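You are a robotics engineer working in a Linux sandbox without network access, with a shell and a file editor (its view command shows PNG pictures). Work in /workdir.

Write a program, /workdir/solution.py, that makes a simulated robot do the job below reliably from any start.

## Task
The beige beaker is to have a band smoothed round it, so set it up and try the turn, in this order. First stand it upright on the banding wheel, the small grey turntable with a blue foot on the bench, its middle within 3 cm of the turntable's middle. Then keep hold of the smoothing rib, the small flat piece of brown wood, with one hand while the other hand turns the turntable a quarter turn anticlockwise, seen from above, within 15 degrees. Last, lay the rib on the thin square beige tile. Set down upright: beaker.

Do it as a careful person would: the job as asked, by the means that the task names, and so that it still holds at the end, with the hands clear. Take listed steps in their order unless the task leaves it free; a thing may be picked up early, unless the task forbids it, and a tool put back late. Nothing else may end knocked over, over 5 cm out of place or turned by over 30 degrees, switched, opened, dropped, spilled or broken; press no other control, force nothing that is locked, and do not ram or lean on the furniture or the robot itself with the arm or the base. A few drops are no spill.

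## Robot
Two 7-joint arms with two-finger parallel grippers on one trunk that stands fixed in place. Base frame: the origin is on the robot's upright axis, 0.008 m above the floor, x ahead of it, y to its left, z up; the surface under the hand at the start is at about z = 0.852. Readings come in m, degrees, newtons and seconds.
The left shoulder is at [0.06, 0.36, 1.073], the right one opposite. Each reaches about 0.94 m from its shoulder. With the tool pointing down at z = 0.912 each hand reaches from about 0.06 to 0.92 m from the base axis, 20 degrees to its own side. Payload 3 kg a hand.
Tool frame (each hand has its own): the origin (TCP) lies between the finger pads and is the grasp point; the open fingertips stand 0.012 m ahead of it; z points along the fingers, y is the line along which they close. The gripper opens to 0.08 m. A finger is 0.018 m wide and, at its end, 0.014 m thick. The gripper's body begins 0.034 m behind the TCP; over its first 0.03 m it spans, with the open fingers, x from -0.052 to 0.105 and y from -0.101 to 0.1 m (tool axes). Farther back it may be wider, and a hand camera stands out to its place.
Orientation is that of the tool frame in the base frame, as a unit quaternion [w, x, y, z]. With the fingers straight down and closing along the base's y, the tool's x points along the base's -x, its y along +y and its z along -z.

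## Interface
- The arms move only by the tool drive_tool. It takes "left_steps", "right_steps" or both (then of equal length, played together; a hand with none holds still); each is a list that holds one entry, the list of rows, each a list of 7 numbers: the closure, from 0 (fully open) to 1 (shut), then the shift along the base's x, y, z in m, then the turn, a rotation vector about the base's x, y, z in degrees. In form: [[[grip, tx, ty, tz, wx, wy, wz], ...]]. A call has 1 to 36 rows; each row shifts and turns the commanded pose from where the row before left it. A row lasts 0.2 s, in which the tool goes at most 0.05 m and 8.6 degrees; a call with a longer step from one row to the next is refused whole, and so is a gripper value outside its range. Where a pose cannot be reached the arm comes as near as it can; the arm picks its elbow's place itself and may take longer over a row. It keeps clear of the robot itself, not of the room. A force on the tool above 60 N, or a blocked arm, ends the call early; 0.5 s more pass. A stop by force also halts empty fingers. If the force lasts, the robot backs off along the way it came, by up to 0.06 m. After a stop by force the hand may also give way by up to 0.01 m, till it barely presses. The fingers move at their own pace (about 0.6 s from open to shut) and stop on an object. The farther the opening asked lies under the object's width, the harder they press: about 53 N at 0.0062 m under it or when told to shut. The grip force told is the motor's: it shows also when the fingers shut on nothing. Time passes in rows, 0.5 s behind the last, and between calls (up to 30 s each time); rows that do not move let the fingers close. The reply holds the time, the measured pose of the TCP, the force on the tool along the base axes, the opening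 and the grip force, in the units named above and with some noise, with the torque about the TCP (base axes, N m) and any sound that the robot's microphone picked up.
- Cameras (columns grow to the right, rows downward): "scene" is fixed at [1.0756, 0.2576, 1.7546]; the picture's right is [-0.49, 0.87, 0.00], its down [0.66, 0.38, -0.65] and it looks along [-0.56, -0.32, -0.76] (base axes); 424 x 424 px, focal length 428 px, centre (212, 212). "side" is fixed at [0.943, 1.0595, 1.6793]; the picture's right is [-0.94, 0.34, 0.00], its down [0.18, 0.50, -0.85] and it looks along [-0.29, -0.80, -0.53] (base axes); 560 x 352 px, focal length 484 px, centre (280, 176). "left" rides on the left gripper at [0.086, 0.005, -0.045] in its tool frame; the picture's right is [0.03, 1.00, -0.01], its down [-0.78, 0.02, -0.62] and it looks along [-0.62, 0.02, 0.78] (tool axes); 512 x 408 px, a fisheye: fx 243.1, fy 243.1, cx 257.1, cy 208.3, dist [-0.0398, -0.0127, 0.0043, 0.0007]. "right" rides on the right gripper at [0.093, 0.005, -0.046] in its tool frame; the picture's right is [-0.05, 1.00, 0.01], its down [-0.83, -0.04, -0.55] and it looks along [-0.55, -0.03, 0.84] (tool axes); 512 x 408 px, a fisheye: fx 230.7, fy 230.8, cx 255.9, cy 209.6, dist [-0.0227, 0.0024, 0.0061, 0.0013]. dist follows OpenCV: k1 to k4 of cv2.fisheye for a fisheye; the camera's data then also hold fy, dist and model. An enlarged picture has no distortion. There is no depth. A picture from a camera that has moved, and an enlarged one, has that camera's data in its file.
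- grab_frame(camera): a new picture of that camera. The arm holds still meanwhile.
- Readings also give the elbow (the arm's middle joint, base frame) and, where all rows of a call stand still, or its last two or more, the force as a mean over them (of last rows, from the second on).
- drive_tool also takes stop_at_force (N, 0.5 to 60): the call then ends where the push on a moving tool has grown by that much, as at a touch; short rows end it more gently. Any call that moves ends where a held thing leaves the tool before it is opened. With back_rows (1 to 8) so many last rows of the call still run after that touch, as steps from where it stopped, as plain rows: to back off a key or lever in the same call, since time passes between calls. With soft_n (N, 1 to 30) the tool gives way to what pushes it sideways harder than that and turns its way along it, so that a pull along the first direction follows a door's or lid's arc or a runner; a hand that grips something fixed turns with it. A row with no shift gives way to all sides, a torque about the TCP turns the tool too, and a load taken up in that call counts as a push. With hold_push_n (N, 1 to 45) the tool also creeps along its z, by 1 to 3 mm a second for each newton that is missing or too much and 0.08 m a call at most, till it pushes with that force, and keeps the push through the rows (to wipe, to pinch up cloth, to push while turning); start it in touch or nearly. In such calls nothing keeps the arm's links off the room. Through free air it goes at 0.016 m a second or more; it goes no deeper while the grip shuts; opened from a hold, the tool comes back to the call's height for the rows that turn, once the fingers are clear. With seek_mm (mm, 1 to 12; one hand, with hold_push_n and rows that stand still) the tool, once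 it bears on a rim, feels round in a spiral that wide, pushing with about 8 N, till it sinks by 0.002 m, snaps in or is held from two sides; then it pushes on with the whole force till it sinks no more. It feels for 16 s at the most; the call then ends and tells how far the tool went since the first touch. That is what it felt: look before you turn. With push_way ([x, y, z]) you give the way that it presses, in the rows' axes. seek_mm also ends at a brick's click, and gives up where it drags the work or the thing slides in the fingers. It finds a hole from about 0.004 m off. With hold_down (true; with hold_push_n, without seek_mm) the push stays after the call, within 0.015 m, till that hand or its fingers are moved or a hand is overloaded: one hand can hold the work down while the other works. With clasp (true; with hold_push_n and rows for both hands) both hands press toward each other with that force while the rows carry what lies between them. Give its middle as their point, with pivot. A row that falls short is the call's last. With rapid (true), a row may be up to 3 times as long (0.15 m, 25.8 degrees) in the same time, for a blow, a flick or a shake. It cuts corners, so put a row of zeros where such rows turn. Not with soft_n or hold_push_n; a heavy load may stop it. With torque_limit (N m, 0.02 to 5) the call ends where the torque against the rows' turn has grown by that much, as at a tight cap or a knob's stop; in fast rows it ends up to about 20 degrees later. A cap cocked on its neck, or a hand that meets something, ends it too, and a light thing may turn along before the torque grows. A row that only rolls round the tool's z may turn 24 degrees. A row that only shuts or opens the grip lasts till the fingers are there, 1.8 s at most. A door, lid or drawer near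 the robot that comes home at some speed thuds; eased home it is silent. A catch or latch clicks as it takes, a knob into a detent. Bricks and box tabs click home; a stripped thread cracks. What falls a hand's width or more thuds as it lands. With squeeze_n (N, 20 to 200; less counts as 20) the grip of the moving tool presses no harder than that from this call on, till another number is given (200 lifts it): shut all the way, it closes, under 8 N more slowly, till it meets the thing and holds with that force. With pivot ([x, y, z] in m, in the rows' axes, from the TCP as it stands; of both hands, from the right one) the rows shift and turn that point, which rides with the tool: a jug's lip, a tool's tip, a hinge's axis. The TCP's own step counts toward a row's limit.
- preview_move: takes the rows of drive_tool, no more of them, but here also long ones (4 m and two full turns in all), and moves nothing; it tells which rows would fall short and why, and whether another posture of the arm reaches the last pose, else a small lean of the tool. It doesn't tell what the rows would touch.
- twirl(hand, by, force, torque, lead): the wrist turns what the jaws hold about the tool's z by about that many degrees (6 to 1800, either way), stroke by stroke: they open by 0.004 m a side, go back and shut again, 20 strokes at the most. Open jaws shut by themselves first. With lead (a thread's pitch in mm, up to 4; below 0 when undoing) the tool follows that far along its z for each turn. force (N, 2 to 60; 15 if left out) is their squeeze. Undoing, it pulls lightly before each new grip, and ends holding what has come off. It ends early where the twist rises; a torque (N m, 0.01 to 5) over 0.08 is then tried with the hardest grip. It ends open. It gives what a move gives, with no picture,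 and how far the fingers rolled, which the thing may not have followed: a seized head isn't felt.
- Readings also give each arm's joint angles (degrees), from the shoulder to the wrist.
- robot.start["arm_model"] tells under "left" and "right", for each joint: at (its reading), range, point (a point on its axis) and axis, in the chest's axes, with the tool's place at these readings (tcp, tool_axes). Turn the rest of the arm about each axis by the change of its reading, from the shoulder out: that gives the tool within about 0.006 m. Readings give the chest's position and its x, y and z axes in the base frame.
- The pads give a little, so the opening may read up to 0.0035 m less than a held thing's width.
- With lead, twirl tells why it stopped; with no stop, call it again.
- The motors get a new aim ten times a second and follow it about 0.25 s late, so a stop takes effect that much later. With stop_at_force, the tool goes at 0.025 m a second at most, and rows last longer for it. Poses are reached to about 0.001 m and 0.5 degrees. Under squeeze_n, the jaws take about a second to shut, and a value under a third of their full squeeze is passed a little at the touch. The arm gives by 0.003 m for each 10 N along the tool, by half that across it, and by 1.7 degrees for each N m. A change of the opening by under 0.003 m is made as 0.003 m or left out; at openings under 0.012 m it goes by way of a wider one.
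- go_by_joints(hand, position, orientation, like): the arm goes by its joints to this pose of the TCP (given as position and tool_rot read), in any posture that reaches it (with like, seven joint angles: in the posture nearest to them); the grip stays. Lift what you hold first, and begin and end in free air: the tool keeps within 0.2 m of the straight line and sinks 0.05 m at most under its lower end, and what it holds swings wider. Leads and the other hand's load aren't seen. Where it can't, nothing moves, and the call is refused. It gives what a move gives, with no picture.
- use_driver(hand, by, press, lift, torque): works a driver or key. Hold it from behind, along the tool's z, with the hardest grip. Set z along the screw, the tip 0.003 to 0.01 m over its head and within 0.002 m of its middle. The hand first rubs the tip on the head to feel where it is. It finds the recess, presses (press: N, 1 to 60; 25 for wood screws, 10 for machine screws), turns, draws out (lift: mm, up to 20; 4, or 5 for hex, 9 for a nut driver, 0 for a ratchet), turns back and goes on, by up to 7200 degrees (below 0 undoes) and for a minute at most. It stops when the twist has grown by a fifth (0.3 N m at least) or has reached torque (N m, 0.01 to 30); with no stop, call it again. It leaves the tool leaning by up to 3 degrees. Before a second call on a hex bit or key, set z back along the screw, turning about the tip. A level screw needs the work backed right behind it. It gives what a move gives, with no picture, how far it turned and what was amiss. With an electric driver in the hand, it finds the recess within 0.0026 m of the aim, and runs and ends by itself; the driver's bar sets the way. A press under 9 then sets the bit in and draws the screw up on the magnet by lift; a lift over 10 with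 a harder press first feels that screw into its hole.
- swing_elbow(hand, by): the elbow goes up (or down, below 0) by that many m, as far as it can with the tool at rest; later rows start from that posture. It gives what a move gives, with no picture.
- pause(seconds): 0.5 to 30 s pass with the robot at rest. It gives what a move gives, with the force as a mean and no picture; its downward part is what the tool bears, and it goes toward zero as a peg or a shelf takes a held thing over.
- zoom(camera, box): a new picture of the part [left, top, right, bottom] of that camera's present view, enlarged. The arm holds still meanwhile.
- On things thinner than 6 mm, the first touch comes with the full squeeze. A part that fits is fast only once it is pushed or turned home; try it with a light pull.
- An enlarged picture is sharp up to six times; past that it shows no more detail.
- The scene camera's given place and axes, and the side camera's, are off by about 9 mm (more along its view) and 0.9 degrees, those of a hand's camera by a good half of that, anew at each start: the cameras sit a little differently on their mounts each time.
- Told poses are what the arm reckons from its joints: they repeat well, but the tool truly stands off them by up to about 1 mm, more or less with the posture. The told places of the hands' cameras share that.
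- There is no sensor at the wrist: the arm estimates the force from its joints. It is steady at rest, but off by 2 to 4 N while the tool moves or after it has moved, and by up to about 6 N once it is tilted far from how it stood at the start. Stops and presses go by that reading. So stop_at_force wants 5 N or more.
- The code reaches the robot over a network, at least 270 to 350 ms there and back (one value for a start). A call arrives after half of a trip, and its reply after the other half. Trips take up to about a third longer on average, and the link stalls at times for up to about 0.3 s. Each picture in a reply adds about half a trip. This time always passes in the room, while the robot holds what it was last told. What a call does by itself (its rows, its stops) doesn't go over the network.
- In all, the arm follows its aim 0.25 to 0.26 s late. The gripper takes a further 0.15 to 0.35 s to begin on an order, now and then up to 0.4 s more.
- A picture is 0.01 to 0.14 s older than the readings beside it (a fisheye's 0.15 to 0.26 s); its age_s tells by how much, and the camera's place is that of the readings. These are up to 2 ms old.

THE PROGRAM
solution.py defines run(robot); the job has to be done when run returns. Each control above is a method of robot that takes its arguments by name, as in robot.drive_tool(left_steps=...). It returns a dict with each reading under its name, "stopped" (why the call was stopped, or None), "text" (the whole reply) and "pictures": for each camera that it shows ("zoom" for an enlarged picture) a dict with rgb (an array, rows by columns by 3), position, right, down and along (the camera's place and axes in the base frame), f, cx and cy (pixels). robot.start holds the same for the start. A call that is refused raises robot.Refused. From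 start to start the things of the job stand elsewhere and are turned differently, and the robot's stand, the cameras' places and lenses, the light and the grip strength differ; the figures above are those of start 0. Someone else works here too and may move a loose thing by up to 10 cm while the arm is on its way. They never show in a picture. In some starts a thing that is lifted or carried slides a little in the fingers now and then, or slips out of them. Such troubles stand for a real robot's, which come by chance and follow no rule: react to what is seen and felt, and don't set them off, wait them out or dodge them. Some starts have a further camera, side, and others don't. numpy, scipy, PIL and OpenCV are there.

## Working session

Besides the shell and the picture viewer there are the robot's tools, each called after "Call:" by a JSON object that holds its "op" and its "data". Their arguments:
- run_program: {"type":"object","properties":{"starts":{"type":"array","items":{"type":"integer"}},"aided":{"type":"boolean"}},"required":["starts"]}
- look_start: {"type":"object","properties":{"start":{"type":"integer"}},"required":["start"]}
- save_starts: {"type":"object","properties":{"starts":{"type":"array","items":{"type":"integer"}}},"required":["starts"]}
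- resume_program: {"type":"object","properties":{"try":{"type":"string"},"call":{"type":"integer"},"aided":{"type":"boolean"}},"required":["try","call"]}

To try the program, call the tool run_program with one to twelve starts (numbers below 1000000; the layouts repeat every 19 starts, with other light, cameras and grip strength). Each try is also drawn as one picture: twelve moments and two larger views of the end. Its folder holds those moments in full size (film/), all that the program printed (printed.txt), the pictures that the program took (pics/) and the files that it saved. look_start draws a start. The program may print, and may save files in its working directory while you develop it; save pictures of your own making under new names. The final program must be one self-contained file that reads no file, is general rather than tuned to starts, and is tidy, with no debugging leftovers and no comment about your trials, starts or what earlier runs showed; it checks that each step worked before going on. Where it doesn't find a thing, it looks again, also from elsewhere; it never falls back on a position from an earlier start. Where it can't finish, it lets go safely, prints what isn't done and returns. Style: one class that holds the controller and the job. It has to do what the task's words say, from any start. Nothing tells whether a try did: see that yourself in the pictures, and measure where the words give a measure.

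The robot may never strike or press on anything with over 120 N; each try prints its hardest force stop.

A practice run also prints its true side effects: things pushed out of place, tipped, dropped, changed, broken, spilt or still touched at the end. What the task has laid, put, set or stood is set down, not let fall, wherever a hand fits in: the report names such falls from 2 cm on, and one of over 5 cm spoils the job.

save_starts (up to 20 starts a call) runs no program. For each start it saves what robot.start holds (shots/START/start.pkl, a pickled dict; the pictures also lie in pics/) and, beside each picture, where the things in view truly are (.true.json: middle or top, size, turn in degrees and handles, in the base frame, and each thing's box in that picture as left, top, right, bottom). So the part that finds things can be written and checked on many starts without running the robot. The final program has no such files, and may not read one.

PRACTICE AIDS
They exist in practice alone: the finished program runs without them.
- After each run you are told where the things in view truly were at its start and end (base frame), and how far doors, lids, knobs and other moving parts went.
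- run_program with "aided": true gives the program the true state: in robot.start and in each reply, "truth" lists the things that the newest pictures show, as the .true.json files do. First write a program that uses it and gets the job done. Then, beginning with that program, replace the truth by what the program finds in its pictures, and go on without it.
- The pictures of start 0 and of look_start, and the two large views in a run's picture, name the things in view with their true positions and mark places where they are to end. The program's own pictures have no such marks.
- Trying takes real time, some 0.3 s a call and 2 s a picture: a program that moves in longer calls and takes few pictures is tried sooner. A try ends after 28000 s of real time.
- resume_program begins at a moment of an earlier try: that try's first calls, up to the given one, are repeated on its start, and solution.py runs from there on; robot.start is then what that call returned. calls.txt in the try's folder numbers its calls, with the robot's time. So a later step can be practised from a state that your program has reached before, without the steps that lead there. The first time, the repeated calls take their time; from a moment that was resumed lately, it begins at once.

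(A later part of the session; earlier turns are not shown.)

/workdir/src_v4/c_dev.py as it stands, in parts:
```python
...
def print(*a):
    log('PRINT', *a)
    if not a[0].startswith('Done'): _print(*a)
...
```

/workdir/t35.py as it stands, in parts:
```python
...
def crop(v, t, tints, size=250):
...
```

Call:
{"op": "run_program", "data": {"starts": [1910,1911,1912,1913,1914,1915,1916,1917,1918]}}

```text
start 1910: the program ran to its end; ended at 167 s after 67 calls; force stops 0; side effects: none; picture: runs/017_start1910/film.png
truly, at the start (base frame, m): biscuit beaker middle [0.339, 0.117, 0.904], turned -75.0 degrees; banding wheel top [0.765, -0.137, 0.92], turned -76.0 degrees; wooden rib middle [0.646, 0.472, 0.86], turned -56.0 degrees; banding wheel top middle [0.765, -0.137, 0.912], turned to -0.0 degrees (shut 0.0, open 360.0); large biscuit tile middle [0.558, -0.132, 0.862], turned -39.0 degrees; wooden paddle middle [0.69, 0.238, 0.865], turned 21.0 degrees; banding wheel middle [0.765, -0.137, 0.878], turned -76.0 degrees
truly, at the end (base frame, m): biscuit beaker middle [0.762, -0.137, 0.968], turned -14.0 degrees; banding wheel top [0.765, -0.137, 0.92], turned 14.0 degrees; wooden rib middle [0.56, -0.132, 0.871], turned -30.0 degrees; banding wheel top middle [0.765, -0.137, 0.912], turned to 90.6 degrees (shut 0.0, open 360.0); large biscuit tile middle [0.558, -0.132, 0.862], turned -39.0 degrees
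truly, parts that move: banding wheel top turns from 0 (shut) to 360 (open) degrees: -0 at the start, -0 to 91.3 on the way, 90.6 at the end; tile drawer slides from 0 (shut) to 320 (open) mm: 0 at the start, 0 to 0 on the way, 0 at the end
Done: find the things.
Done: stand the beaker on the wheel.
Done: turn the wheel while holding the rib.
Done: lay the rib on the tile.
Done: check that it all holds.

start 1911: the program ran to its end; ended at 172 s after 68 calls; force stops 0; side effects: none; picture: runs/017_start1911/film.png
truly, at the start (base frame, m): biscuit beaker middle [0.397, 0.125, 0.905], turned -129.0 degrees; banding wheel top [0.823, -0.209, 0.92], turned -81.0 degrees; wooden rib middle [0.643, 0.343, 0.86], turned 89.0 degrees; banding wheel top middle [0.823, -0.209, 0.912], turned to -0.0 degrees (shut 0.0, open 360.0); large biscuit tile middle [0.629, -0.174, 0.862], turned -79.0 degrees; wooden paddle middle [0.717, 0.153, 0.864], turned 41.0 degrees; slim clay bottle middle [0.892, 0.359, 0.986]; banding wheel middle [0.823, -0.209, 0.878], turned -81.0 degrees
truly, at the end (base frame, m): biscuit beaker middle [0.826, -0.211, 0.968], turned -21.0 degrees; banding wheel top [0.823, -0.209, 0.92], turned 9.0 degrees; wooden rib middle [0.627, -0.172, 0.871], turned -44.0 degrees; banding wheel top middle [0.823, -0.209, 0.912], turned to 89.9 degrees (shut 0.0, open 360.0); large biscuit tile middle [0.629, -0.174, 0.862], turned -79.0 degrees; grey clay ball middle [0.667, 0.687, 0.887]
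truly, parts that move: banding wheel top turns from 0 (shut) to 360 (open) degrees: -0 at the start, -3.1 to 90.4 on the way, 89.9 at the end; tile drawer slides from 0 (shut) to 320 (open) mm: 0 at the start, 0 to 0 on the way, 0 at the end; stamp drawer slides from 0 (shut) to 320 (open) mm: 31.5 at the start, 31.5 to 31.5 on the way, 31.5 at the end
Done: find the things.
Done: stand the beaker on the wheel.
Done: turn the wheel while holding the rib.
Done: lay the rib on the tile.
Done: check that it all holds.

start 1912: the program ran to its end; ended at 224 s after 105 calls; force stops 0; side effects: none; picture: runs/017_start1912/film.png
truly, at the start (base frame, m): biscuit beaker middle [0.52, -0.102, 0.907], turned 3.0 degrees; banding wheel top [0.822, -0.275, 0.923], turned -94.0 degrees; wooden rib middle [0.497, 0.265, 0.863], turned -110.0 degrees; banding wheel top middle [0.822, -0.275, 0.915], turned to -0.0 degrees (shut 0.0, open 360.0); large biscuit tile middle [0.655, -0.178, 0.865], turned 93.0 degrees; banding wheel middle [0.822, -0.275, 0.881], turned -94.0 degrees; wooden paddle middle [0.781, 0.081, 0.867], turned -77.0 degrees
truly, at the end (base frame, m): biscuit beaker middle [0.821, -0.276, 0.971], turned 124.0 degrees; banding wheel top [0.822, -0.275, 0.923], turned -2.0 degrees; wooden rib middle [0.648, -0.171, 0.874], turned 135.0 degrees; banding wheel top middle [0.822, -0.275, 0.915], turned to 91.8 degrees (shut 0.0, open 360.0); large biscuit tile middle [0.655, -0.178, 0.865], turned 93.0 degrees
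truly, parts that move: banding wheel top turns from 0 (shut) to 360 (open) degrees: -0 at the start, -0 to 91.9 on the way, 91.8 at the end
Done: find the things.
Done: stand the beaker on the wheel.
The rib has left the left hand.
Done: turn the wheel while holding the rib.
The rib has left the left hand.
The rib has left the left hand.
Done: lay the rib on the tile.
Done: check that it all holds.

start 1913: the program ran to its end; ended at 187 s after 75 calls; force stops 0; side effects: none; picture: runs/017_start1913/film.png
truly, at the start (base frame, m): biscuit beaker middle [0.386, 0.133, 0.907], turned -65.0 degrees; banding wheel top [0.786, -0.24, 0.922], turned -99.0 degrees; wooden rib middle [0.52, 0.209, 0.862], turned -121.0 degrees; banding wheel top middle [0.786, -0.24, 0.915], turned to -0.0 degrees (shut 0.0, open 360.0); large biscuit tile middle [0.8, -0.079, 0.865], turned 169.0 degrees; wooden paddle middle [0.727, 0.136, 0.867], turned 9.0 degrees; banding wheel middle [0.786, -0.24, 0.88], turned -99.0 degrees
truly, at the end (base frame, m): biscuit beaker middle [0.784, -0.24, 0.97], turned -7.0 degrees; banding wheel top [0.786, -0.24, 0.922], turned -8.0 degrees; wooden rib middle [0.799, -0.071, 0.873], turned 120.0 degrees; banding wheel top middle [0.786, -0.24, 0.915], turned to 90.5 degrees (shut 0.0, open 360.0); large biscuit tile middle [0.8, -0.079, 0.865], turned 169.0 degrees
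truly, parts that move: banding wheel top turns from 0 (shut) to 360 (open) degrees: -0 at the start, -0 to 90.7 on the way, 90.5 at the end; tile drawer slides from 0 (shut) to 320 (open) mm: 38.2 at the start, 38.2 to 38.2 on the way, 38.2 at the end; stamp drawer slides from 0 (shut) to 320 (open) mm: 0 at the start, 0 to 0 on the way, 0 at the end
Done: find the things.
Done: stand the beaker on the wheel.
Done: turn the wheel while holding the rib.
Done: lay the rib on the tile.
Done: check that it all holds.

start 1914: the program ran to its end; ended at 207 s after 92 calls; force stops 0; side effects: none; picture: runs/017_start1914/film.png
truly, at the start (base frame, m): biscuit beaker middle [0.338, -0.217, 0.907], turned -109.0 degrees; banding wheel top [0.743, -0.318, 0.923], turned -88.0 degrees; wooden rib middle [0.387, 0.197, 0.862], turned 21.0 degrees; banding wheel top middle [0.743, -0.318, 0.915], turned to -0.0 degrees (shut 0.0, open 360.0); large biscuit tile middle [0.534, -0.257, 0.865], turned -108.0 degrees; banding wheel middle [0.743, -0.318, 0.88], turned -88.0 degrees
truly, at the end (base frame, m): biscuit beaker middle [0.744, -0.318, 0.97], turned -5.0 degrees; banding wheel top [0.743, -0.318, 0.923], turned 3.0 degrees; wooden rib middle [0.534, -0.259, 0.873], turned -59.0 degrees; banding wheel top middle [0.743, -0.318, 0.915], turned to 90.9 degrees (shut 0.0, open 360.0); large biscuit tile middle [0.534, -0.257, 0.865], turned -108.0 degrees
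truly, parts that move: banding wheel top turns from 0 (shut) to 360 (open) degrees: -0 at the start, -0.6 to 91.6 on the way, 90.9 at the end; tile drawer slides from 0 (shut) to 320 (open) mm: 27.6 at the start, 27.6 to 27.6 on the way, 27.6 at the end
Done: find the things.
Done: stand the beaker on the wheel.
Done: turn the wheel while holding the rib.
Done: lay the rib on the tile.
Done: check that it all holds.

start 1915: the program ran to its end; ended at 159 s after 60 calls; force stops 0; side effects: none; picture: runs/017_start1915/film.png
truly, at the start (base frame, m): biscuit beaker middle [0.283, -0.111, 0.908], turned -33.0 degrees; banding wheel top [0.72, -0.185, 0.923], turned -80.0 degrees; wooden rib middle [0.464, 0.178, 0.863], turned -151.0 degrees; banding wheel top middle [0.72, -0.185, 0.916], turned to -0.0 degrees (shut 0.0, open 360.0); large biscuit tile middle [0.585, -0.029, 0.866], turned -91.0 degrees; wooden paddle middle [0.704, 0.116, 0.868], turned 3.0 degrees; slim clay bottle middle [0.878, 0.377, 0.99]
truly, at the end (base frame, m): biscuit beaker middle [0.72, -0.182, 0.971], turned 11.0 degrees; banding wheel top [0.72, -0.185, 0.923], turned 10.0 degrees; wooden rib middle [0.584, -0.029, 0.874], turned 151.0 degrees; banding wheel top middle [0.72, -0.185, 0.916], turned to 90.1 degrees (shut 0.0, open 360.0); large biscuit tile middle [0.585, -0.029, 0.866], turned -91.0 degrees
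truly, parts that move: banding wheel top turns from 0 (shut) to 360 (open) degrees: -0 at the start, -0.7 to 90.6 on the way, 90.1 at the end; tile drawer slides from 0 (shut) to 320 (open) mm: 0 at the start, 0 to 0 on the way, 0 at the end
Done: find the things.
Done: stand the beaker on the wheel.
Done: turn the wheel while holding the rib.
Done: lay the rib on the tile.
Done: check that it all holds.

start 1916: the program ran to its end; ended at 158 s after 64 calls; force stops 0; side effects: none; picture: runs/017_start1916/film.png
truly, at the start (base frame, m): biscuit beaker middle [0.634, -0.196, 0.908], turned 31.0 degrees; banding wheel top [0.816, -0.173, 0.924], turned -86.0 degrees; wooden rib middle [0.484, 0.363, 0.863], turned 58.0 degrees; banding wheel top middle [0.816, -0.173, 0.916], turned to -0.0 degrees (shut 0.0, open 360.0); large biscuit tile middle [0.52, 0.008, 0.866], turned 94.0 degrees; wooden paddle middle [0.806, 0.126, 0.868], turned -70.0 degrees
truly, at the end (base frame, m): biscuit beaker middle [0.814, -0.174, 0.972], turned 177.0 degrees; banding wheel top [0.816, -0.173, 0.924], turned 4.0 degrees; wooden rib middle [0.521, 0.009, 0.874], turned -29.0 degrees; banding wheel top middle [0.816, -0.173, 0.916], turned to 89.9 degrees (shut 0.0, open 360.0); large biscuit tile middle [0.52, 0.008, 0.866], turned 94.0 degrees
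truly, parts that move: banding wheel top turns from 0 (shut) to 360 (open) degrees: -0 at the start, -1.1 to 90 on the way, 89.9 at the end; stamp drawer slides from 0 (shut) to 320 (open) mm: 58 at the start, 58 to 58 on the way, 58 at the end
Done: find the things.
Done: stand the beaker on the wheel.
Done: turn the wheel while holding the rib.
Done: lay the rib on the tile.
Done: check that it all holds.

start 1917: the program ran to its end; ended at 164 s after 65 calls; force stops 0; side effects: none; picture: runs/017_start1917/film.png
truly, at the start (base frame, m): biscuit beaker middle [0.467, -0.261, 0.907], turned -76.0 degrees; banding wheel top [0.818, -0.28, 0.923], turned -79.0 degrees; wooden rib middle [0.429, 0.224, 0.862], turned -21.0 degrees; banding wheel top middle [0.818, -0.28, 0.915], turned to -0.0 degrees (shut 0.0, open 360.0); large biscuit tile middle [0.548, -0.036, 0.865], turned -42.0 degrees; wooden paddle middle [0.837, 0.115, 0.867], turned -19.0 degrees; slim clay bottle middle [0.952, 0.28, 0.989]; banding wheel middle [0.818, -0.28, 0.88], turned -79.0 degrees
truly, at the end (base frame, m): biscuit beaker middle [0.819, -0.28, 0.97], turned -28.0 degrees; banding wheel top [0.818, -0.28, 0.923], turned 12.0 degrees; wooden rib middle [0.547, -0.034, 0.873], turned -44.0 degrees; banding wheel top middle [0.818, -0.28, 0.915], turned to 90.7 degrees (shut 0.0, open 360.0); large biscuit tile middle [0.548, -0.036, 0.865], turned -42.0 degrees
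truly, parts that move: banding wheel top turns from 0 (shut) to 360 (open) degrees: -0 at the start, -1.6 to 90.9 on the way, 90.7 at the end; tile drawer slides from 0 (shut) to 320 (open) mm: 0 at the start, 0 to 0 on the way, 0 at the end; stamp drawer slides from 0 (shut) to 320 (open) mm: 0 at the start, 0 to 0 on the way, 0 at the end
Done: find the things.
Done: stand the beaker on the wheel.
Done: turn the wheel while holding the rib.
Done: lay the rib on the tile.
Done: check that it all holds.

start 1918: the program ran to its end; ended at 157 s after 60 calls; force stops 0; side effects: none; picture: runs/017_start1918/film.png
truly, at the start (base frame, m): biscuit beaker middle [0.518, -0.114, 0.909], turned -9.0 degrees; banding wheel top [0.73, -0.145, 0.925], turned -96.0 degrees; wooden rib middle [0.345, 0.18, 0.865], turned -139.0 degrees; banding wheel top middle [0.73, -0.145, 0.917], turned to -0.0 degrees (shut 0.0, open 360.0); large biscuit tile middle [0.469, 0.041, 0.867], turned 168.0 degrees; wooden paddle middle [0.647, 0.204, 0.869], turned -30.0 degrees; slim clay bottle middle [0.837, 0.433, 0.991]; banding wheel middle [0.73, -0.145, 0.883], turned -96.0 degrees
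truly, at the end (base frame, m): biscuit beaker middle [0.726, -0.144, 0.973], turned 65.0 degrees; banding wheel top [0.73, -0.145, 0.925], turned -5.0 degrees; wooden rib middle [0.476, 0.036, 0.876], turned 136.0 degrees; banding wheel top middle [0.73, -0.145, 0.917], turned to 91.3 degrees (shut 0.0, open 360.0); large biscuit tile middle [0.469, 0.041, 0.867], turned 168.0 degrees
truly, parts that move: banding wheel top turns from 0 (shut) to 360 (open) degrees: -0 at the start, -0 to 92.1 on the way, 91.3 at the end
Done: find the things.
Done: stand the beaker on the wheel.
Done: turn the wheel while holding the rib.
Done: lay the rib on the tile.
Done: check that it all holds.
```

View /workdir/runs/017_start1912/film.png

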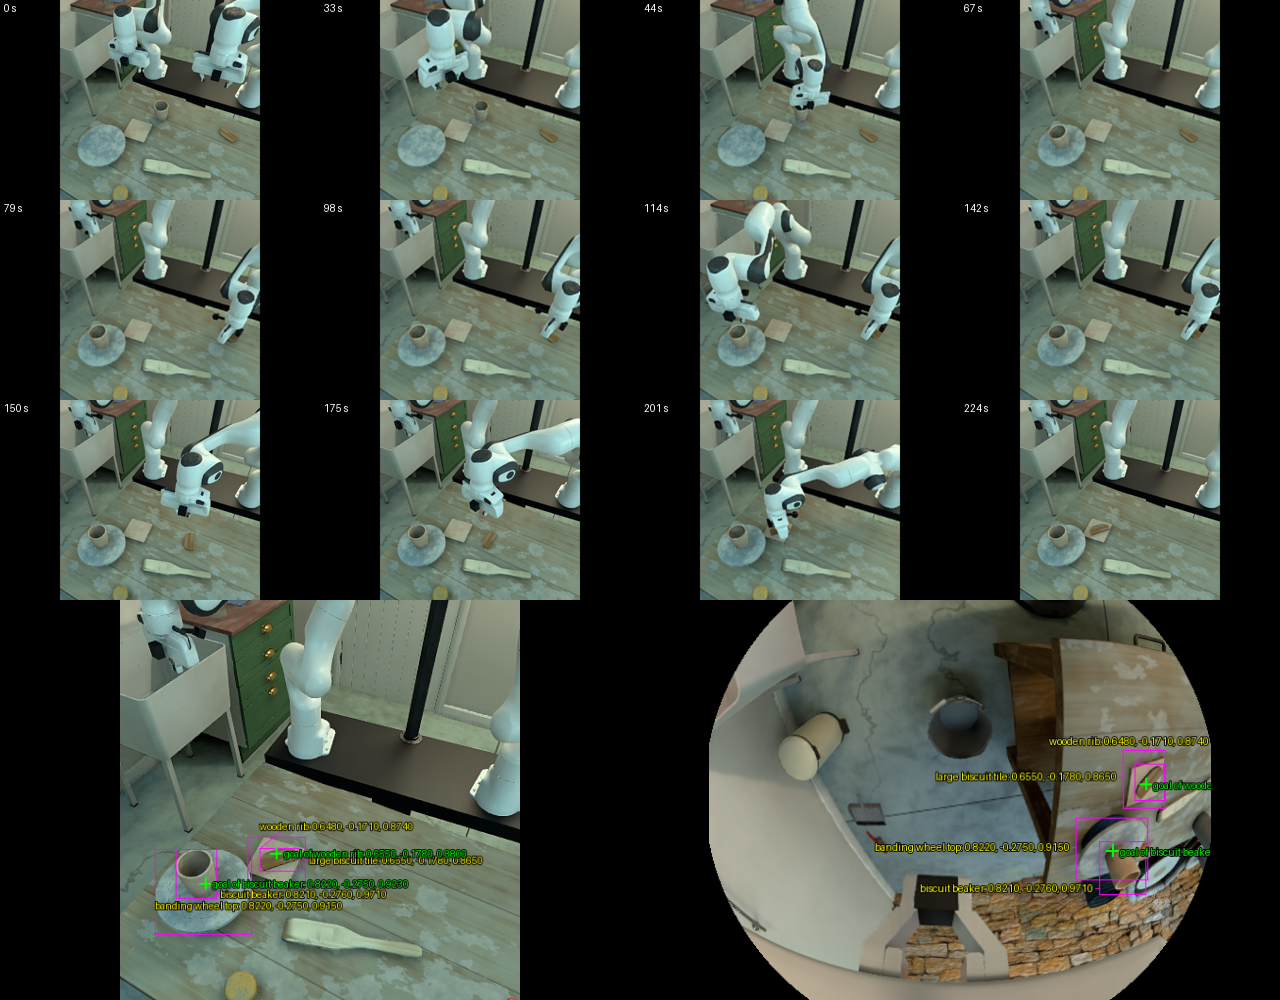

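```bash
cd /workdir/runs/017_start1912 && ls . pics film && cut -c1-230 calls.txt
```

```text
.:
calls.txt
film
film.png
pics
printed.txt
solution.py

film:
00_0s.png
01_33s.png
02_44s.png
03_67s.png
04_79s.png
05_98s.png
06_114s.png
07_142s.png
08_150s.png
09_175s.png
10_201s.png
11_224s.png

pics:
000_left.json
000_left.png
000_right.json
000_right.png
000_scene.json
000_scene.png
000_side.json
000_side.png
002_left.json
002_left.png
003_right.json
003_right.png
006_left.json
006_left.png
007_right.json
007_right.png
010_left.json
010_left.png
011_right.json
011_right.png
016_right.json
016_right.png
026_right.json
026_right.png
032_right.json
032_right.png
037_left.json
037_left.png
047_right.json
047_right.png
050_left.json
050_left.png
051_scene.json
051_scene.png
052_side.json
052_side.png
057_left.json
057_left.png
066_right.json
066_right.png
069_right.json
069_right.png
076_right.json
076_right.png
083_left.json
083_left.png
085_scene.json
085_scene.png
086_side.json
086_side.png
089_left.json
089_left.png
101_left.json
101_left.png
102_scene.json
102_scene.png
103_side.json
103_side.png
106_left.json
106_left.png
115_left.json
115_left.png
121_left.json
121_left.png
125_right.json
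125_right.png
127_right.json
127_right.png
1 2.8 s drive_tool
2 3.1 s grab_frame
3 3.6 s grab_frame
4 6.0 s drive_tool
5 6.3 s grab_frame
6 6.8 s grab_frame
7 11.2 s drive_tool
8 11.6 s grab_frame
9 12.1 s grab_frame
10 33.2 s drive_tool
11 33.6 s preview_move
12 37.2 s drive_tool
13 37.5 s grab_frame
14 38.8 s drive_tool
15 43.8 s drive_tool
16 45.6 s drive_tool
17 47.2 s drive_tool
18 47.6 s preview_move
19 52.7 s drive_tool
20 53.1 s grab_frame
21 54.4 s drive_tool
22 58.5 s drive_tool
23 60.3 s drive_tool
24 61.9 s drive_tool
25 62.3 s grab_frame
26 67.3 s drive_tool
27 67.7 s preview_move
28 72.3 s drive_tool
29 72.6 s grab_frame
30 73.8 s drive_tool
31 78.8 s drive_tool
32 79.8 s drive_tool
33 81.9 s drive_tool
34 83.5 s drive_tool
35 86.3 s drive_tool
36 86.6 s grab_frame
37 88.7 s drive_tool
38 90.7 s drive_tool
39 91.0 s grab_frame
40 91.5 s grab_frame
41 92.0 s grab_frame
42 95.8 s drive_tool
43 96.2 s preview_move
44 98.4 s drive_tool
45 98.7 s grab_frame
46 100.0 s drive_tool
47 105.0 s drive_tool
48 106.0 s drive_tool
49 108.0 s drive_tool
50 109.7 s drive_tool
51 114.3 s drive_tool
52 114.7 s grab_frame
53 115.2 s preview_move
54 119.4 s drive_tool
55 119.7 s grab_frame
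56 124.0 s drive_tool
57 130.8 s drive_tool
58 132.8 s drive_tool
59 136.4 s drive_tool
60 136.8 s grab_frame
61 141.8 s drive_tool
62 142.3 s preview_move
63 145.3 s drive_tool
64 147.2 s drive_tool
65 149.2 s drive_tool
66 149.5 s grab_frame
67 150.0 s grab_frame
68 150.5 s grab_frame
69 153.2 s preview_move
70 155.9 s drive_tool
71 156.2 s grab_frame
72 157.4 s drive_tool
73 162.5 s drive_tool
74 163.5 s drive_tool
75 165.8 s drive_tool
76 167.5 s drive_tool
77 167.9 s preview_move
78 170.2 s drive_tool
79 172.0 s drive_tool
80 174.0 s drive_tool
81 174.4 s grab_frame
82 174.9 s grab_frame
83 175.4 s grab_frame
84 176.7 s preview_move
85 179.5 s drive_tool
86 179.8 s grab_frame
87 181.1 s drive_tool
88 186.2 s drive_tool
89 187.2 s drive_tool
90 189.0 s drive_tool
91 190.6 s drive_tool
92 191.1 s preview_move
93 193.7 s drive_tool
94 194.1 s grab_frame
95 195.3 s drive_tool
96 200.5 s drive_tool
97 202.3 s drive_tool
98 204.0 s drive_tool
99 204.3 s grab_frame
100 211.1 s drive_tool
101 215.9 s drive_tool
102 216.3 s grab_frame
103 218.8 s drive_tool
104 219.1 s grab_frame
105 224.1 s drive_tool
```

```bash
cd /workdir && cat src/b_job.py | sed -n 1,420p
```

```text
# ---------------------------------------------------------------- the robot's shape

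SIDE = {"left": 1, "right": -1}
OTHER = {"left": "right", "right": "left"}
ARM_SPAN = 0.71
FULL_OPENING = 0.08
FINGERTIP = 0.012
SQUEEZE = 60
YAWS = range(-240, 241, 15)
HAND_BODY = np.vstack([
    block((-0.022, -0.102, -0.1), (0.022, 0.102, -0.034)),
    block((-0.052, -0.02, -0.08), (0.108, 0.02, -0.036)),
    lathe((0.055, -0.1), (0.09, -0.13), (0.09, -0.16), (0.065, -0.2), (0.065, -0.25))[::2],
])


def plan(pose, back, cost=0.0, **details):
    """A pose to work at, the shift from it to where the hand waits first, and a cost."""
    return dict(pose=np.array(pose, float), back=back, cost=cost, **details)


def rim_grasps(beaker):
    """Pinches of a standing beaker's wall from above."""
    radius, _, half_height = half_size(beaker)
    axis = beaker["axes"][:, 2]
    tilt = Rotation.from_rotvec(np.cross(UP, axis)).as_matrix()
    grasps = []
    for yaw, side in itertools.product(YAWS, (1, -1)):
        spot = (half_height - 0.019) * UP + side * (radius - 0.0037) * heading(yaw + 90)
        turn = tilt @ turned(yaw, 0, -side * BEAKER_TAPER)
        grasps.append(plan(make_pose(beaker["at"] + tilt @ spot, turn, yaw), 0.062 * axis,
                           opening=0.038, width=(0.002, 0.014)))
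    return grasps


def mouth_grasps(beaker):
    """Pinches of a fallen beaker's wall, reaching into its mouth at a slant."""
    radius, _, half_height = half_size(beaker)
    axis = beaker["axes"][:, 2]
    grasps = []
    for yaw, side in itertools.product(bearing(axis) + np.array([-360, 0, 360]), (1, -1)):
        spot = (half_height - 0.013) * axis + side * (radius - 0.0035) * heading(yaw + 90)
        turn = turned(yaw, lean_of(beaker), -side * BEAKER_TAPER) @ turned(0, -25)
        grasps.append(plan(make_pose(beaker["at"] + spot, turn, yaw), 0.045 * axis + 0.008 * UP,
                           opening=0.032, width=(0.002, 0.016)))
    return grasps


def belly_grasps(beaker):
    """Grips across a fallen beaker's narrow end from above."""
    axis = beaker["axes"][:, 2]
    at = beaker["at"] - 0.55 * half_size(beaker)[2] * axis + 0.004 * UP
    return [plan([*at, bearing(axis) + turn, 0, 0], 0.065 * UP, cost=turn % 360 / 90,
                 opening=FULL_OPENING, width=(0.05, 0.078))
            for turn in range(-360, 361, 180)]


def edge_grasps(rib):
    """Grips across the rib's width, with the fingertips down at its underside."""
    _, half_width, half_height = half_size(rib)
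    lengthwise, crosswise = rib["axes"].T[:2]
    middle = rib["at"] + (FINGERTIP - half_height - half_width * abs(crosswise[2])) * UP
    width = 2 * half_width
    return [plan([*(middle + along * lengthwise), bearing(lengthwise) + turn, 0, 0], 0.055 * UP,
                 cost=50 * abs(along) - 40 * room, opening=min(width + room, FULL_OPENING),
                 width=(width - 0.012, width + 0.008), on_floor=True)
            for turn in range(-360, 361, 180) for along in (0, -0.013, 0.013, -0.026, 0.026)
            for room in (0.022, 0.011)]


def top_touches(thing, way):
    """Poses with shut fingertips on a lying thing that is to be drawn along a bearing."""
    lead = 0.022 * (thing["kind"] == "rib") * heading(way)
    spot = thing["at"] + lead + (half_size(thing).min() + FINGERTIP) * UP
    return [plan([*spot, yaw, pitch, 0], 0.05 * UP, abs(pitch) / 20, opening=0)
            for yaw in YAWS for pitch in (0, -20, 20)]


def on_wheel(wheel, yaw, depth=0.0):
    """The pose with shut fingertips near the wheel's edge and the hand leaning outward."""
    spot = wheel["at"] - (half_size(wheel)[0] - 0.015) * heading(yaw)
    return np.r_[spot[:2], top_of(wheel) + FINGERTIP + 0.002 - depth, yaw, -19, 0]


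# ---------------------------------------------------------------- controller and job

class Potter:
    """Drives the two arms and does the job. A step that cannot be done raises RuntimeError."""

    def __init__(self, robot):
        self.robot = robot
        self.readings = robot.start
        self.shoulder = {hand: np.add(robot.start["chest position"], arm["point"][0])
                         for hand, arm in robot.start["arm_model"].items()}
        self.aim = {hand: self.measured(hand) for hand in SIDE}
        self.opening = dict.fromkeys(SIDE, FULL_OPENING)
        self.load = {}
        self.dropped_by = {}
        self.misses = []
        self.mounting = {}
        self.fixed_cameras = []
        self.things = {}
        self.bench = NOMINAL_BENCH
        self.bench_top = self.clutter = self.first_pattern = None

    # -- moving

    def measured(self, hand):
        w, x, y, z = self.readings[hand + "_tool_rot"]
        at = self.readings[hand + "_position"]
        twist = SIDE[hand] * self.readings[hand + "_joint angles"][6]
        return make_pose(at, Rotation.from_quat([x, y, z, w]).as_matrix() @ FINGERS_DOWN,
                         bearing(at - self.shoulder[hand]) + twist)

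    def rows(self, hand, poses):
        closure = 1 - self.opening[hand] / FULL_OPENING
        rows = []
        for a, b in zip([self.aim[hand], *poses], poses):
            turn = Rotation.from_matrix(tool_axes(b) @ tool_axes(a).T).as_rotvec(degrees=True)
            rows.append(np.r_[closure, b[:3] - a[:3], turn].tolist())
        return [rows]

    def follow(self, paths, **options):
        """Drive hands through poses, one a row. Tells whether they got to the end."""
        length = max(map(len, paths.values()))
        paths = {hand: path + path[-1:] * (length - len(path)) for hand, path in paths.items()}
        for first in range(0, length, 36):
            parts = {hand: path[first:first + 36] for hand, path in paths.items()}
            steps = {hand + "_steps": self.rows(hand, part) for hand, part in parts.items()}
            self.readings = self.robot.drive_tool(**steps, **options)
            complete = not self.readings["stopped"] and "out of reach" not in self.readings["text"]
            for hand, part in parts.items():
                now = self.measured(hand)
                astray = np.abs(now - part[-1]) > [0.002, 0.002, 0.0025 * complete, 1.2, 1.2, 1.2]
                self.aim[hand] = np.where(astray, now, part[-1])
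            if not self.track_loads(parts) or not complete:
                return False
        return True

    def track_loads(self, driven):
        """Move held things along with the hands. Tells whether all are still held."""
        slipped = "left the tool" in str(self.readings["stopped"])
        lost = [hand for hand, load in self.load.items() if slipped and hand in driven
                or self.readings[hand + "_opening"] < load["least_opening"]]
        for hand in lost:
            kind = self.load.pop(hand)["kind"]
            self.dropped_by[kind] = hand
            print(f"The {kind} has left the {hand} hand.")
        for hand, load in self.load.items():
            self.things[load["kind"]] = self.load_at(hand, self.measured(hand))
        return not lost

    def load_at(self, hand, pose):
        load, axes = self.load[hand], tool_axes(pose)
        return make_thing(load["kind"], pose[:3] + axes @ load["at"], axes @ load["axes"],
                          load["size"])

    def note_load(self, hand, thing, least_opening):
        """Remember how a thing sits in the fingers, in the tool's axes."""
        pose = self.measured(hand)
        axes = tool_axes(pose)
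        self.things[thing["kind"]] = thing
        self.load[hand] = dict(thing, at=(thing["at"] - pose[:3]) @ axes,
                               axes=axes.T @ thing["axes"], least_opening=least_opening)

    def between(self, hand, a, b, shares):
        """Poses on the way from a to b, which swings round the shoulder."""
        shoulder = self.shoulder[hand]
        first, last = (np.r_[apart(p, shoulder), bearing(p[:3] - shoulder), p[2:]] for p in (a, b))
        polar = first + np.outer(shares, last - first)
        return [np.r_[(shoulder + p[0] * heading(p[1]))[:2], p[2:]] for p in polar]

    def eased(self, hand, waypoints, step):
        """Poses, one a row, that start and stop gently at each waypoint."""
        poses = []
        for a, b in zip([self.aim[hand], *waypoints], waypoints):
            trace = np.diff(self.between(hand, a, b, np.linspace(0, 1, 9)), axis=0) * 8
            needed = max(np.linalg.norm(trace[:, :3], axis=1).max() / step,
                         np.abs(trace[0, 3:]).sum() / 8)
            speeds = np.zeros(0)
            while speeds.sum() < needed - 1e-6:
                ramp = np.arange(1, len(speeds) + 2) / 3
                speeds = np.minimum(np.minimum(ramp, ramp[::-1]), 1)
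            poses += self.between(hand, a, b, speeds.cumsum() / max(speeds.sum(), 1e-6))
        return poses or [waypoints[-1]]

    def move(self, hand, *waypoints):
        step = 0.03 if hand in self.load else 0.045
        return self.follow({hand: self.eased(hand, waypoints, step)})

    def rise(self, hand, by):
        return self.move(hand, shifted(self.aim[hand], by * UP))

    def travel(self, hand, goal):
        """Go to a pose by a clear route, and by a new one if the arm falls short on the way."""
        held = hand in self.load
        for _ in range(3):
            if self.move(hand, *self.route(hand, goal)):
                return True
            if self.readings["stopped"] or held and hand not in self.load:
                break
        return False

    def feel(self, hand, goal, slack):
        """Creep towards a pose, last very slowly, till a touch. Tells if it got within slack."""
        held = hand in self.load
        for force in (6, 7, 9):
            start = self.aim[hand]
            length = np.linalg.norm(goal[:3] - start[:3]) + 1e-6
            slow = min(slack + 0.004, length)
            to_go = np.r_[np.arange(0, slow, 0.0016), np.arange(slow, length, 0.004)][::-1]
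            self.follow({hand: self.between(hand, start, goal, 1 - to_go / length)},
                        stop_at_force=force)
            if held and hand not in self.load:
                return False
            if np.linalg.norm(goal[:3] - self.aim[hand][:3]) < slack:
                return True
        return False

    def set_fingers(self, hand, opening):
        self.opening[hand] = opening
        self.follow({hand: [self.aim[hand]] * 3}, squeeze_n=SQUEEZE)
        return self.readings[hand + "_opening"]

    def park(self, hand):
        """Take an empty hand up and out to its own side."""
        rest = np.array([0.38, SIDE[hand] * 0.6, self.bench + 0.33, SIDE[hand] * 20, 0, 0])
        if hand not in self.load and np.linalg.norm(rest[:3] - self.aim[hand][:3]) > 0.03:
            self.travel(hand, rest)

    # -- planning

    def hand_points(self, hand, pose, opening):
        """Points of the hand's body, and points of its fingers and load."""
        axes = tool_axes(pose)
        finger = block((-0.009, opening / 2, -0.03), (0.009, opening / 2 + 0.016, FINGERTIP))
        tips = pose[:3] + np.vstack([finger, finger * [1, -1, 1]]) @ axes.T
        if hand in self.load:
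            tips = np.vstack([tips, corners(self.load_at(hand, pose))])
        return pose[:3] + HAND_BODY @ axes.T, tips

    def clearance(self, points, ignore=None):
        """The least gap between these points and the tall things on the bench."""
        gap = 1.0
        held = [load["kind"] for load in self.load.values()]
        for kind in ("wheel", "beaker", "bottle"):
            if kind in self.things and kind not in (ignore, *held):
                middle, outline = self.things[kind]["at"], corners(self.things[kind])
                gap = min(gap, np.maximum(apart(points, middle) - apart(outline, middle).max(),
                                          points[:, 2] - outline[:, 2].max()).min())
        return gap

    def is_clear(self, hand, pose, gap):
        points = np.vstack(self.hand_points(hand, pose, self.opening[hand]))
        return self.clearance(points) > gap and points[:, 2].min() > self.bench + 0.035

    def route(self, hand, goal):
        """Waypoints that clear what stands on the bench, lifting a load no sooner than needed."""
        start = self.aim[hand]
        way = self.between(hand, start, at_height(goal, start[2]), np.linspace(0, 1, 24))
        while hand in self.load and len(way) > 1 and self.is_clear(hand, way[1], 0.03):
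            del way[0]
        low, high = sorted((start[2], goal[2]))
        for level in np.arange(low, high + 0.27, 0.015):
            if all(self.is_clear(hand, at_height(pose, level), 0.014) for pose in way):
                break
        return [way[0], *(self.raised(hand, pose, level, high) for pose in (way[0], goal)), goal]

    def wrist(self, hand, pose):
        """The way from the shoulder to the wrist at a pose."""
        arm = pose[:3] - self.shoulder[hand]
        tilt = turned(*pose[3:]) @ turned(-pose[3])
        return arm + tilt @ (0.207 * UP - 0.088 * heading(bearing(arm)))

    def raised(self, hand, pose, needed, wanted):
        """A pose raised towards a wanted height, and drawn in if the needed one is out of reach."""
        x, y, z = self.wrist(hand, pose)
        headroom = np.sqrt(max((ARM_SPAN - 0.02) ** 2 - x * x - y * y, 0)) - z
        rise = max(0, needed - pose[2], min(wanted - pose[2], headroom))
        excess = np.hypot(x, y) - np.sqrt(max(ARM_SPAN ** 2 - (z + rise) ** 2, 0))
        return shifted(pose, rise * UP - max(excess, 0) * heading(bearing((x, y))))

    def strain(self, hand, pose):
        """How awkward a pose is for the arm; infinite where it is out of reach."""
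        shoulder, wrist = self.shoulder[hand], self.wrist(hand, pose)
        span, height = np.linalg.norm(wrist), shoulder[2] + wrist[2] - self.bench
        twist = SIDE[hand] * (pose[3] - bearing(pose[:3] - shoulder))
        if not (0.215 < span < ARM_SPAN and -200 < twist < 125 and height > 0.11):
            return np.inf
        return 40 * max(0, span - 0.66, 0.27 - span) + (twist / 100) ** 2

    def price(self, hand, option, ignore=None):
        """A plan's cost with its strain and its nearness to other things added."""
        pose = option["pose"]
        strain = max(self.strain(hand, pose), self.strain(hand, shifted(pose, option["back"])))
        if strain == np.inf:
            return strain
        body, tips = self.hand_points(hand, pose, option["opening"])
        gap = self.clearance(np.vstack([body, body + option["back"], tips + 0.035 * UP]), ignore)
        if gap < 0.004:
            return np.inf
        points = np.vstack([body, tips])
        cells = (points[points[:, 2] < self.bench + 0.03, :2] - AREA[0]) / CELL
        cells = np.clip(cells.round().astype(int), 0, np.array(self.clutter.shape) - 1)
        tile = self.things["tile"]
        crowded = (self.clutter[cells[:, 0], cells[:, 1]].any()
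                   or (beyond_edge(tile, points[points[:, 2] < top_of(tile) - 0.005]) < 0).any())
        missed = sum(apart(pose, miss) < 0.018 for miss in self.misses)
        return option["cost"] + strain + 150 * max(0, 0.03 - gap) + 2 * crowded + 3 * missed

    def choose(self, hand, options, ignore=None):
        """The best plan that the arm can reach, with the other hand out of its way; or None."""
        prices = np.array([self.price(hand, option, ignore) for option in options])
        for index in prices.argsort()[:min(10, np.isfinite(prices).sum())]:
            self.make_way(OTHER[hand])
            option = options[index]
            way = [*self.route(hand, shifted(option["pose"], option["back"])), option["pose"]]
            poses = [pose for a, b in zip([self.aim[hand], *way], way)
                     for pose in self.between(hand, a, b, [0.25, 0.5, 0.75, 1])]
            preview = self.robot.preview_move(**{hand + "_steps": self.rows(hand, poses)})
            if "fall short" not in preview["text"]:
                return option
        return None

    @staticmethod
    def nearest(options, chosen):
        """Of plans made anew, the one that stands for an earlier choice."""
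        def difference(option):
            return (np.linalg.norm((option["pose"] - chosen["pose"]) * [500, 500, 0, 1, 1, 1])
                    + abs(option["cost"] - chosen["cost"]))
        return min(options, key=difference)

    def room_for(self, kind):
        """For each cell of the AREA grid, how far the bench's edge and the other things are."""
        plane = grid(*AREA, CELL, self.bench)
        bare = cv2.erode(self.bench_top.astype(np.uint8), np.ones((21, 21)), borderValue=0) > 0
        bare &= ~self.clutter
        for thing in self.things.values():
            if thing["kind"] != kind:
                bare &= apart(plane, thing["at"]) > apart(corners(thing), thing["at"]).max()
        return cv2.distanceTransform(bare.astype(np.uint8), cv2.DIST_L2, 5) * CELL

    def free_spots(self, kind):
        """Bare places on the bench that both hands reach well, each with a cost."""
        plane, room = grid(*AREA, CELL, self.bench), self.room_for(kind)
        for shoulder in self.shoulder.values():
            room[np.abs(apart(plane, shoulder) - 0.54) > 0.17] = 0
        spots = []
        while len(spots) < 6 and room.max() > 0.06:
            spot = plane[np.unravel_index(room.argmax(), room.shape)]
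            spots.append((spot, -30 * min(room.max(), 0.11)))
            room[apart(plane, spot) < 0.06] = 0
        return spots

    # -- looking

    def make_view(self, camera, picture):
        """A view, with the parts of the picture that the robot itself covers marked."""
        view = dict(picture, camera=camera)
        remount(view, self.mounting.get(camera, np.zeros(6)))
        rgb = np.asarray(picture["rgb"], np.float32)
        view["colour"] = np.log(cv2.GaussianBlur(rgb, (0, 0), 0.7) + 8)
        height, width = rgb.shape[:2]
        pixels = np.stack(np.meshgrid(np.arange(1.5, width, 4), np.arange(1.5, height, 4)), -1)
        sight = rays(view, pixels)
        covered = np.zeros(pixels.shape[:2], bool)
        if view.get("model") == "fisheye":
            covered |= apart(pixels, (width / 2, height / 2)) > 0.475 * width
        for hand in SIDE:
            pose = self.measured(hand)
            axes, half = tool_axes(pose), self.readings[hand + "_opening"] / 2
            eye, local = (view["eye"] - pose[:3]) @ axes, sight @ axes + 1e-9
            for box in ([(-0.032, -0.11, -0.11), (0.028, 0.11, -0.027)],
                        [(-0.015, half - 0.005, -0.04), (0.015, half + 0.03, 0.017)],
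                        [(-0.015, 0.005 - half, -0.04), (0.015, -half - 0.03, 0.017)]):
                a, b = ((corner - eye) / local for corner in box)
                covered |= np.maximum(np.minimum(a, b).max(-1), 0) < np.maximum(a, b).min(-1)
            if hand != camera:
                arm = [pose[:3] - 0.14 * axes[:, 2], pose[:3] - 0.24 * axes[:, 2],
                       self.readings[hand + "_elbow"], self.shoulder[hand]]
                for ball in np.linspace(arm[:-1], arm[1:], 8).reshape(-1, 3) - view["eye"]:
                    covered |= sight @ ball > np.sqrt(max(ball @ ball - 0.075 ** 2, 0))
        view["clear"] = cv2.resize((~covered).astype(np.uint8), (width, height),
                                   interpolation=cv2.INTER_NEAREST)
        return view

    def look(self, *cameras):
        return [self.make_view(name, self.robot.grab_frame(camera=name)["pictures"][name])
                for name in cameras]

    def look_down_on(self, kind, aside=0):
        """Take the right hand over a thing and look with its camera."""
        self.make_way("left")
        middle = self.things[kind]["at"]
        yaw = bearing(middle - self.shoulder["right"]) + aside
        x, y, _ = middle - 0.035 * heading(yaw)
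        self.travel("right", np.array([x, y, self.bench + 0.217, yaw, 0, 0]))
        return self.look("right")

    def lookouts(self, hand):
        """Poses high over the bench from which a hand's camera sees it from several sides."""
        spots = {"left": ((0.45, 0.24, 0, 25), (0.54, 0.3, 40, 25), (0.6, 0.32, -60, 5)),
                 "right": ((0.45, -0.16, 0, 25), (0.58, -0.12, -40, 25), (0.66, -0.2, 60, 5))}
        return [np.array([x, y, self.bench + 0.34, yaw, pitch, 0])
                for x, y, yaw, pitch in spots[hand]]

    def unhidden(self, kind, views):
        """The views with what taller or held things may hide of this kind masked out."""
        order = ["beaker", "bottle", "wheel", "rib", "tile"]
        screens = [self.things[name] for name in order[:order.index(kind)] if name in self.things]
        if kind == "rib" and self.rests_on("rib", "wheel"):
            screens = [thing for thing in screens if thing["kind"] != "wheel"]
        return [screened(view, screens) for view in views]

    def rests_on(self, kind, support):
        if kind not in self.things or support not in self.things:
            return False
        thing, under = self.things[kind], self.things[support]
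```

```bash
cd /workdir/runs/017_start1912 && python -c "
from PIL import Image, ImageDraw
im=[Image.open('film/'+n) for n in ('05_98s.png','06_114s.png','07_142s.png','08_150s.png')]
print(im[0].size)
W=Image.new('RGB',(1600,400+2*320))
for i,(a,n) in enumerate(zip(im,('98s','114s','142s','150s'))):
    w,h=a.size
    c=a.crop((int(w*.58),int(h*.45),int(w*.98),int(h*.85))).resize((400,400),Image.LANCZOS)
    ImageDraw.Draw(c).text((4,4),n,fill='yellow')
    W.paste(c,(400*i,0))
for i,n in enumerate(('037_left','050_left','057_left','083_left','089_left','101_left','106_left','115_left')):
    c=Image.open('pics/'+n+'.png').convert('RGB').resize((400,320))
    ImageDraw.Draw(c).text((4,4),n,fill='yellow')
    W.paste(c,(400*(i%4),400+320*(i//4)))
W.save('/tmp/m1912.png')
"
```

```text
(640, 400)
```

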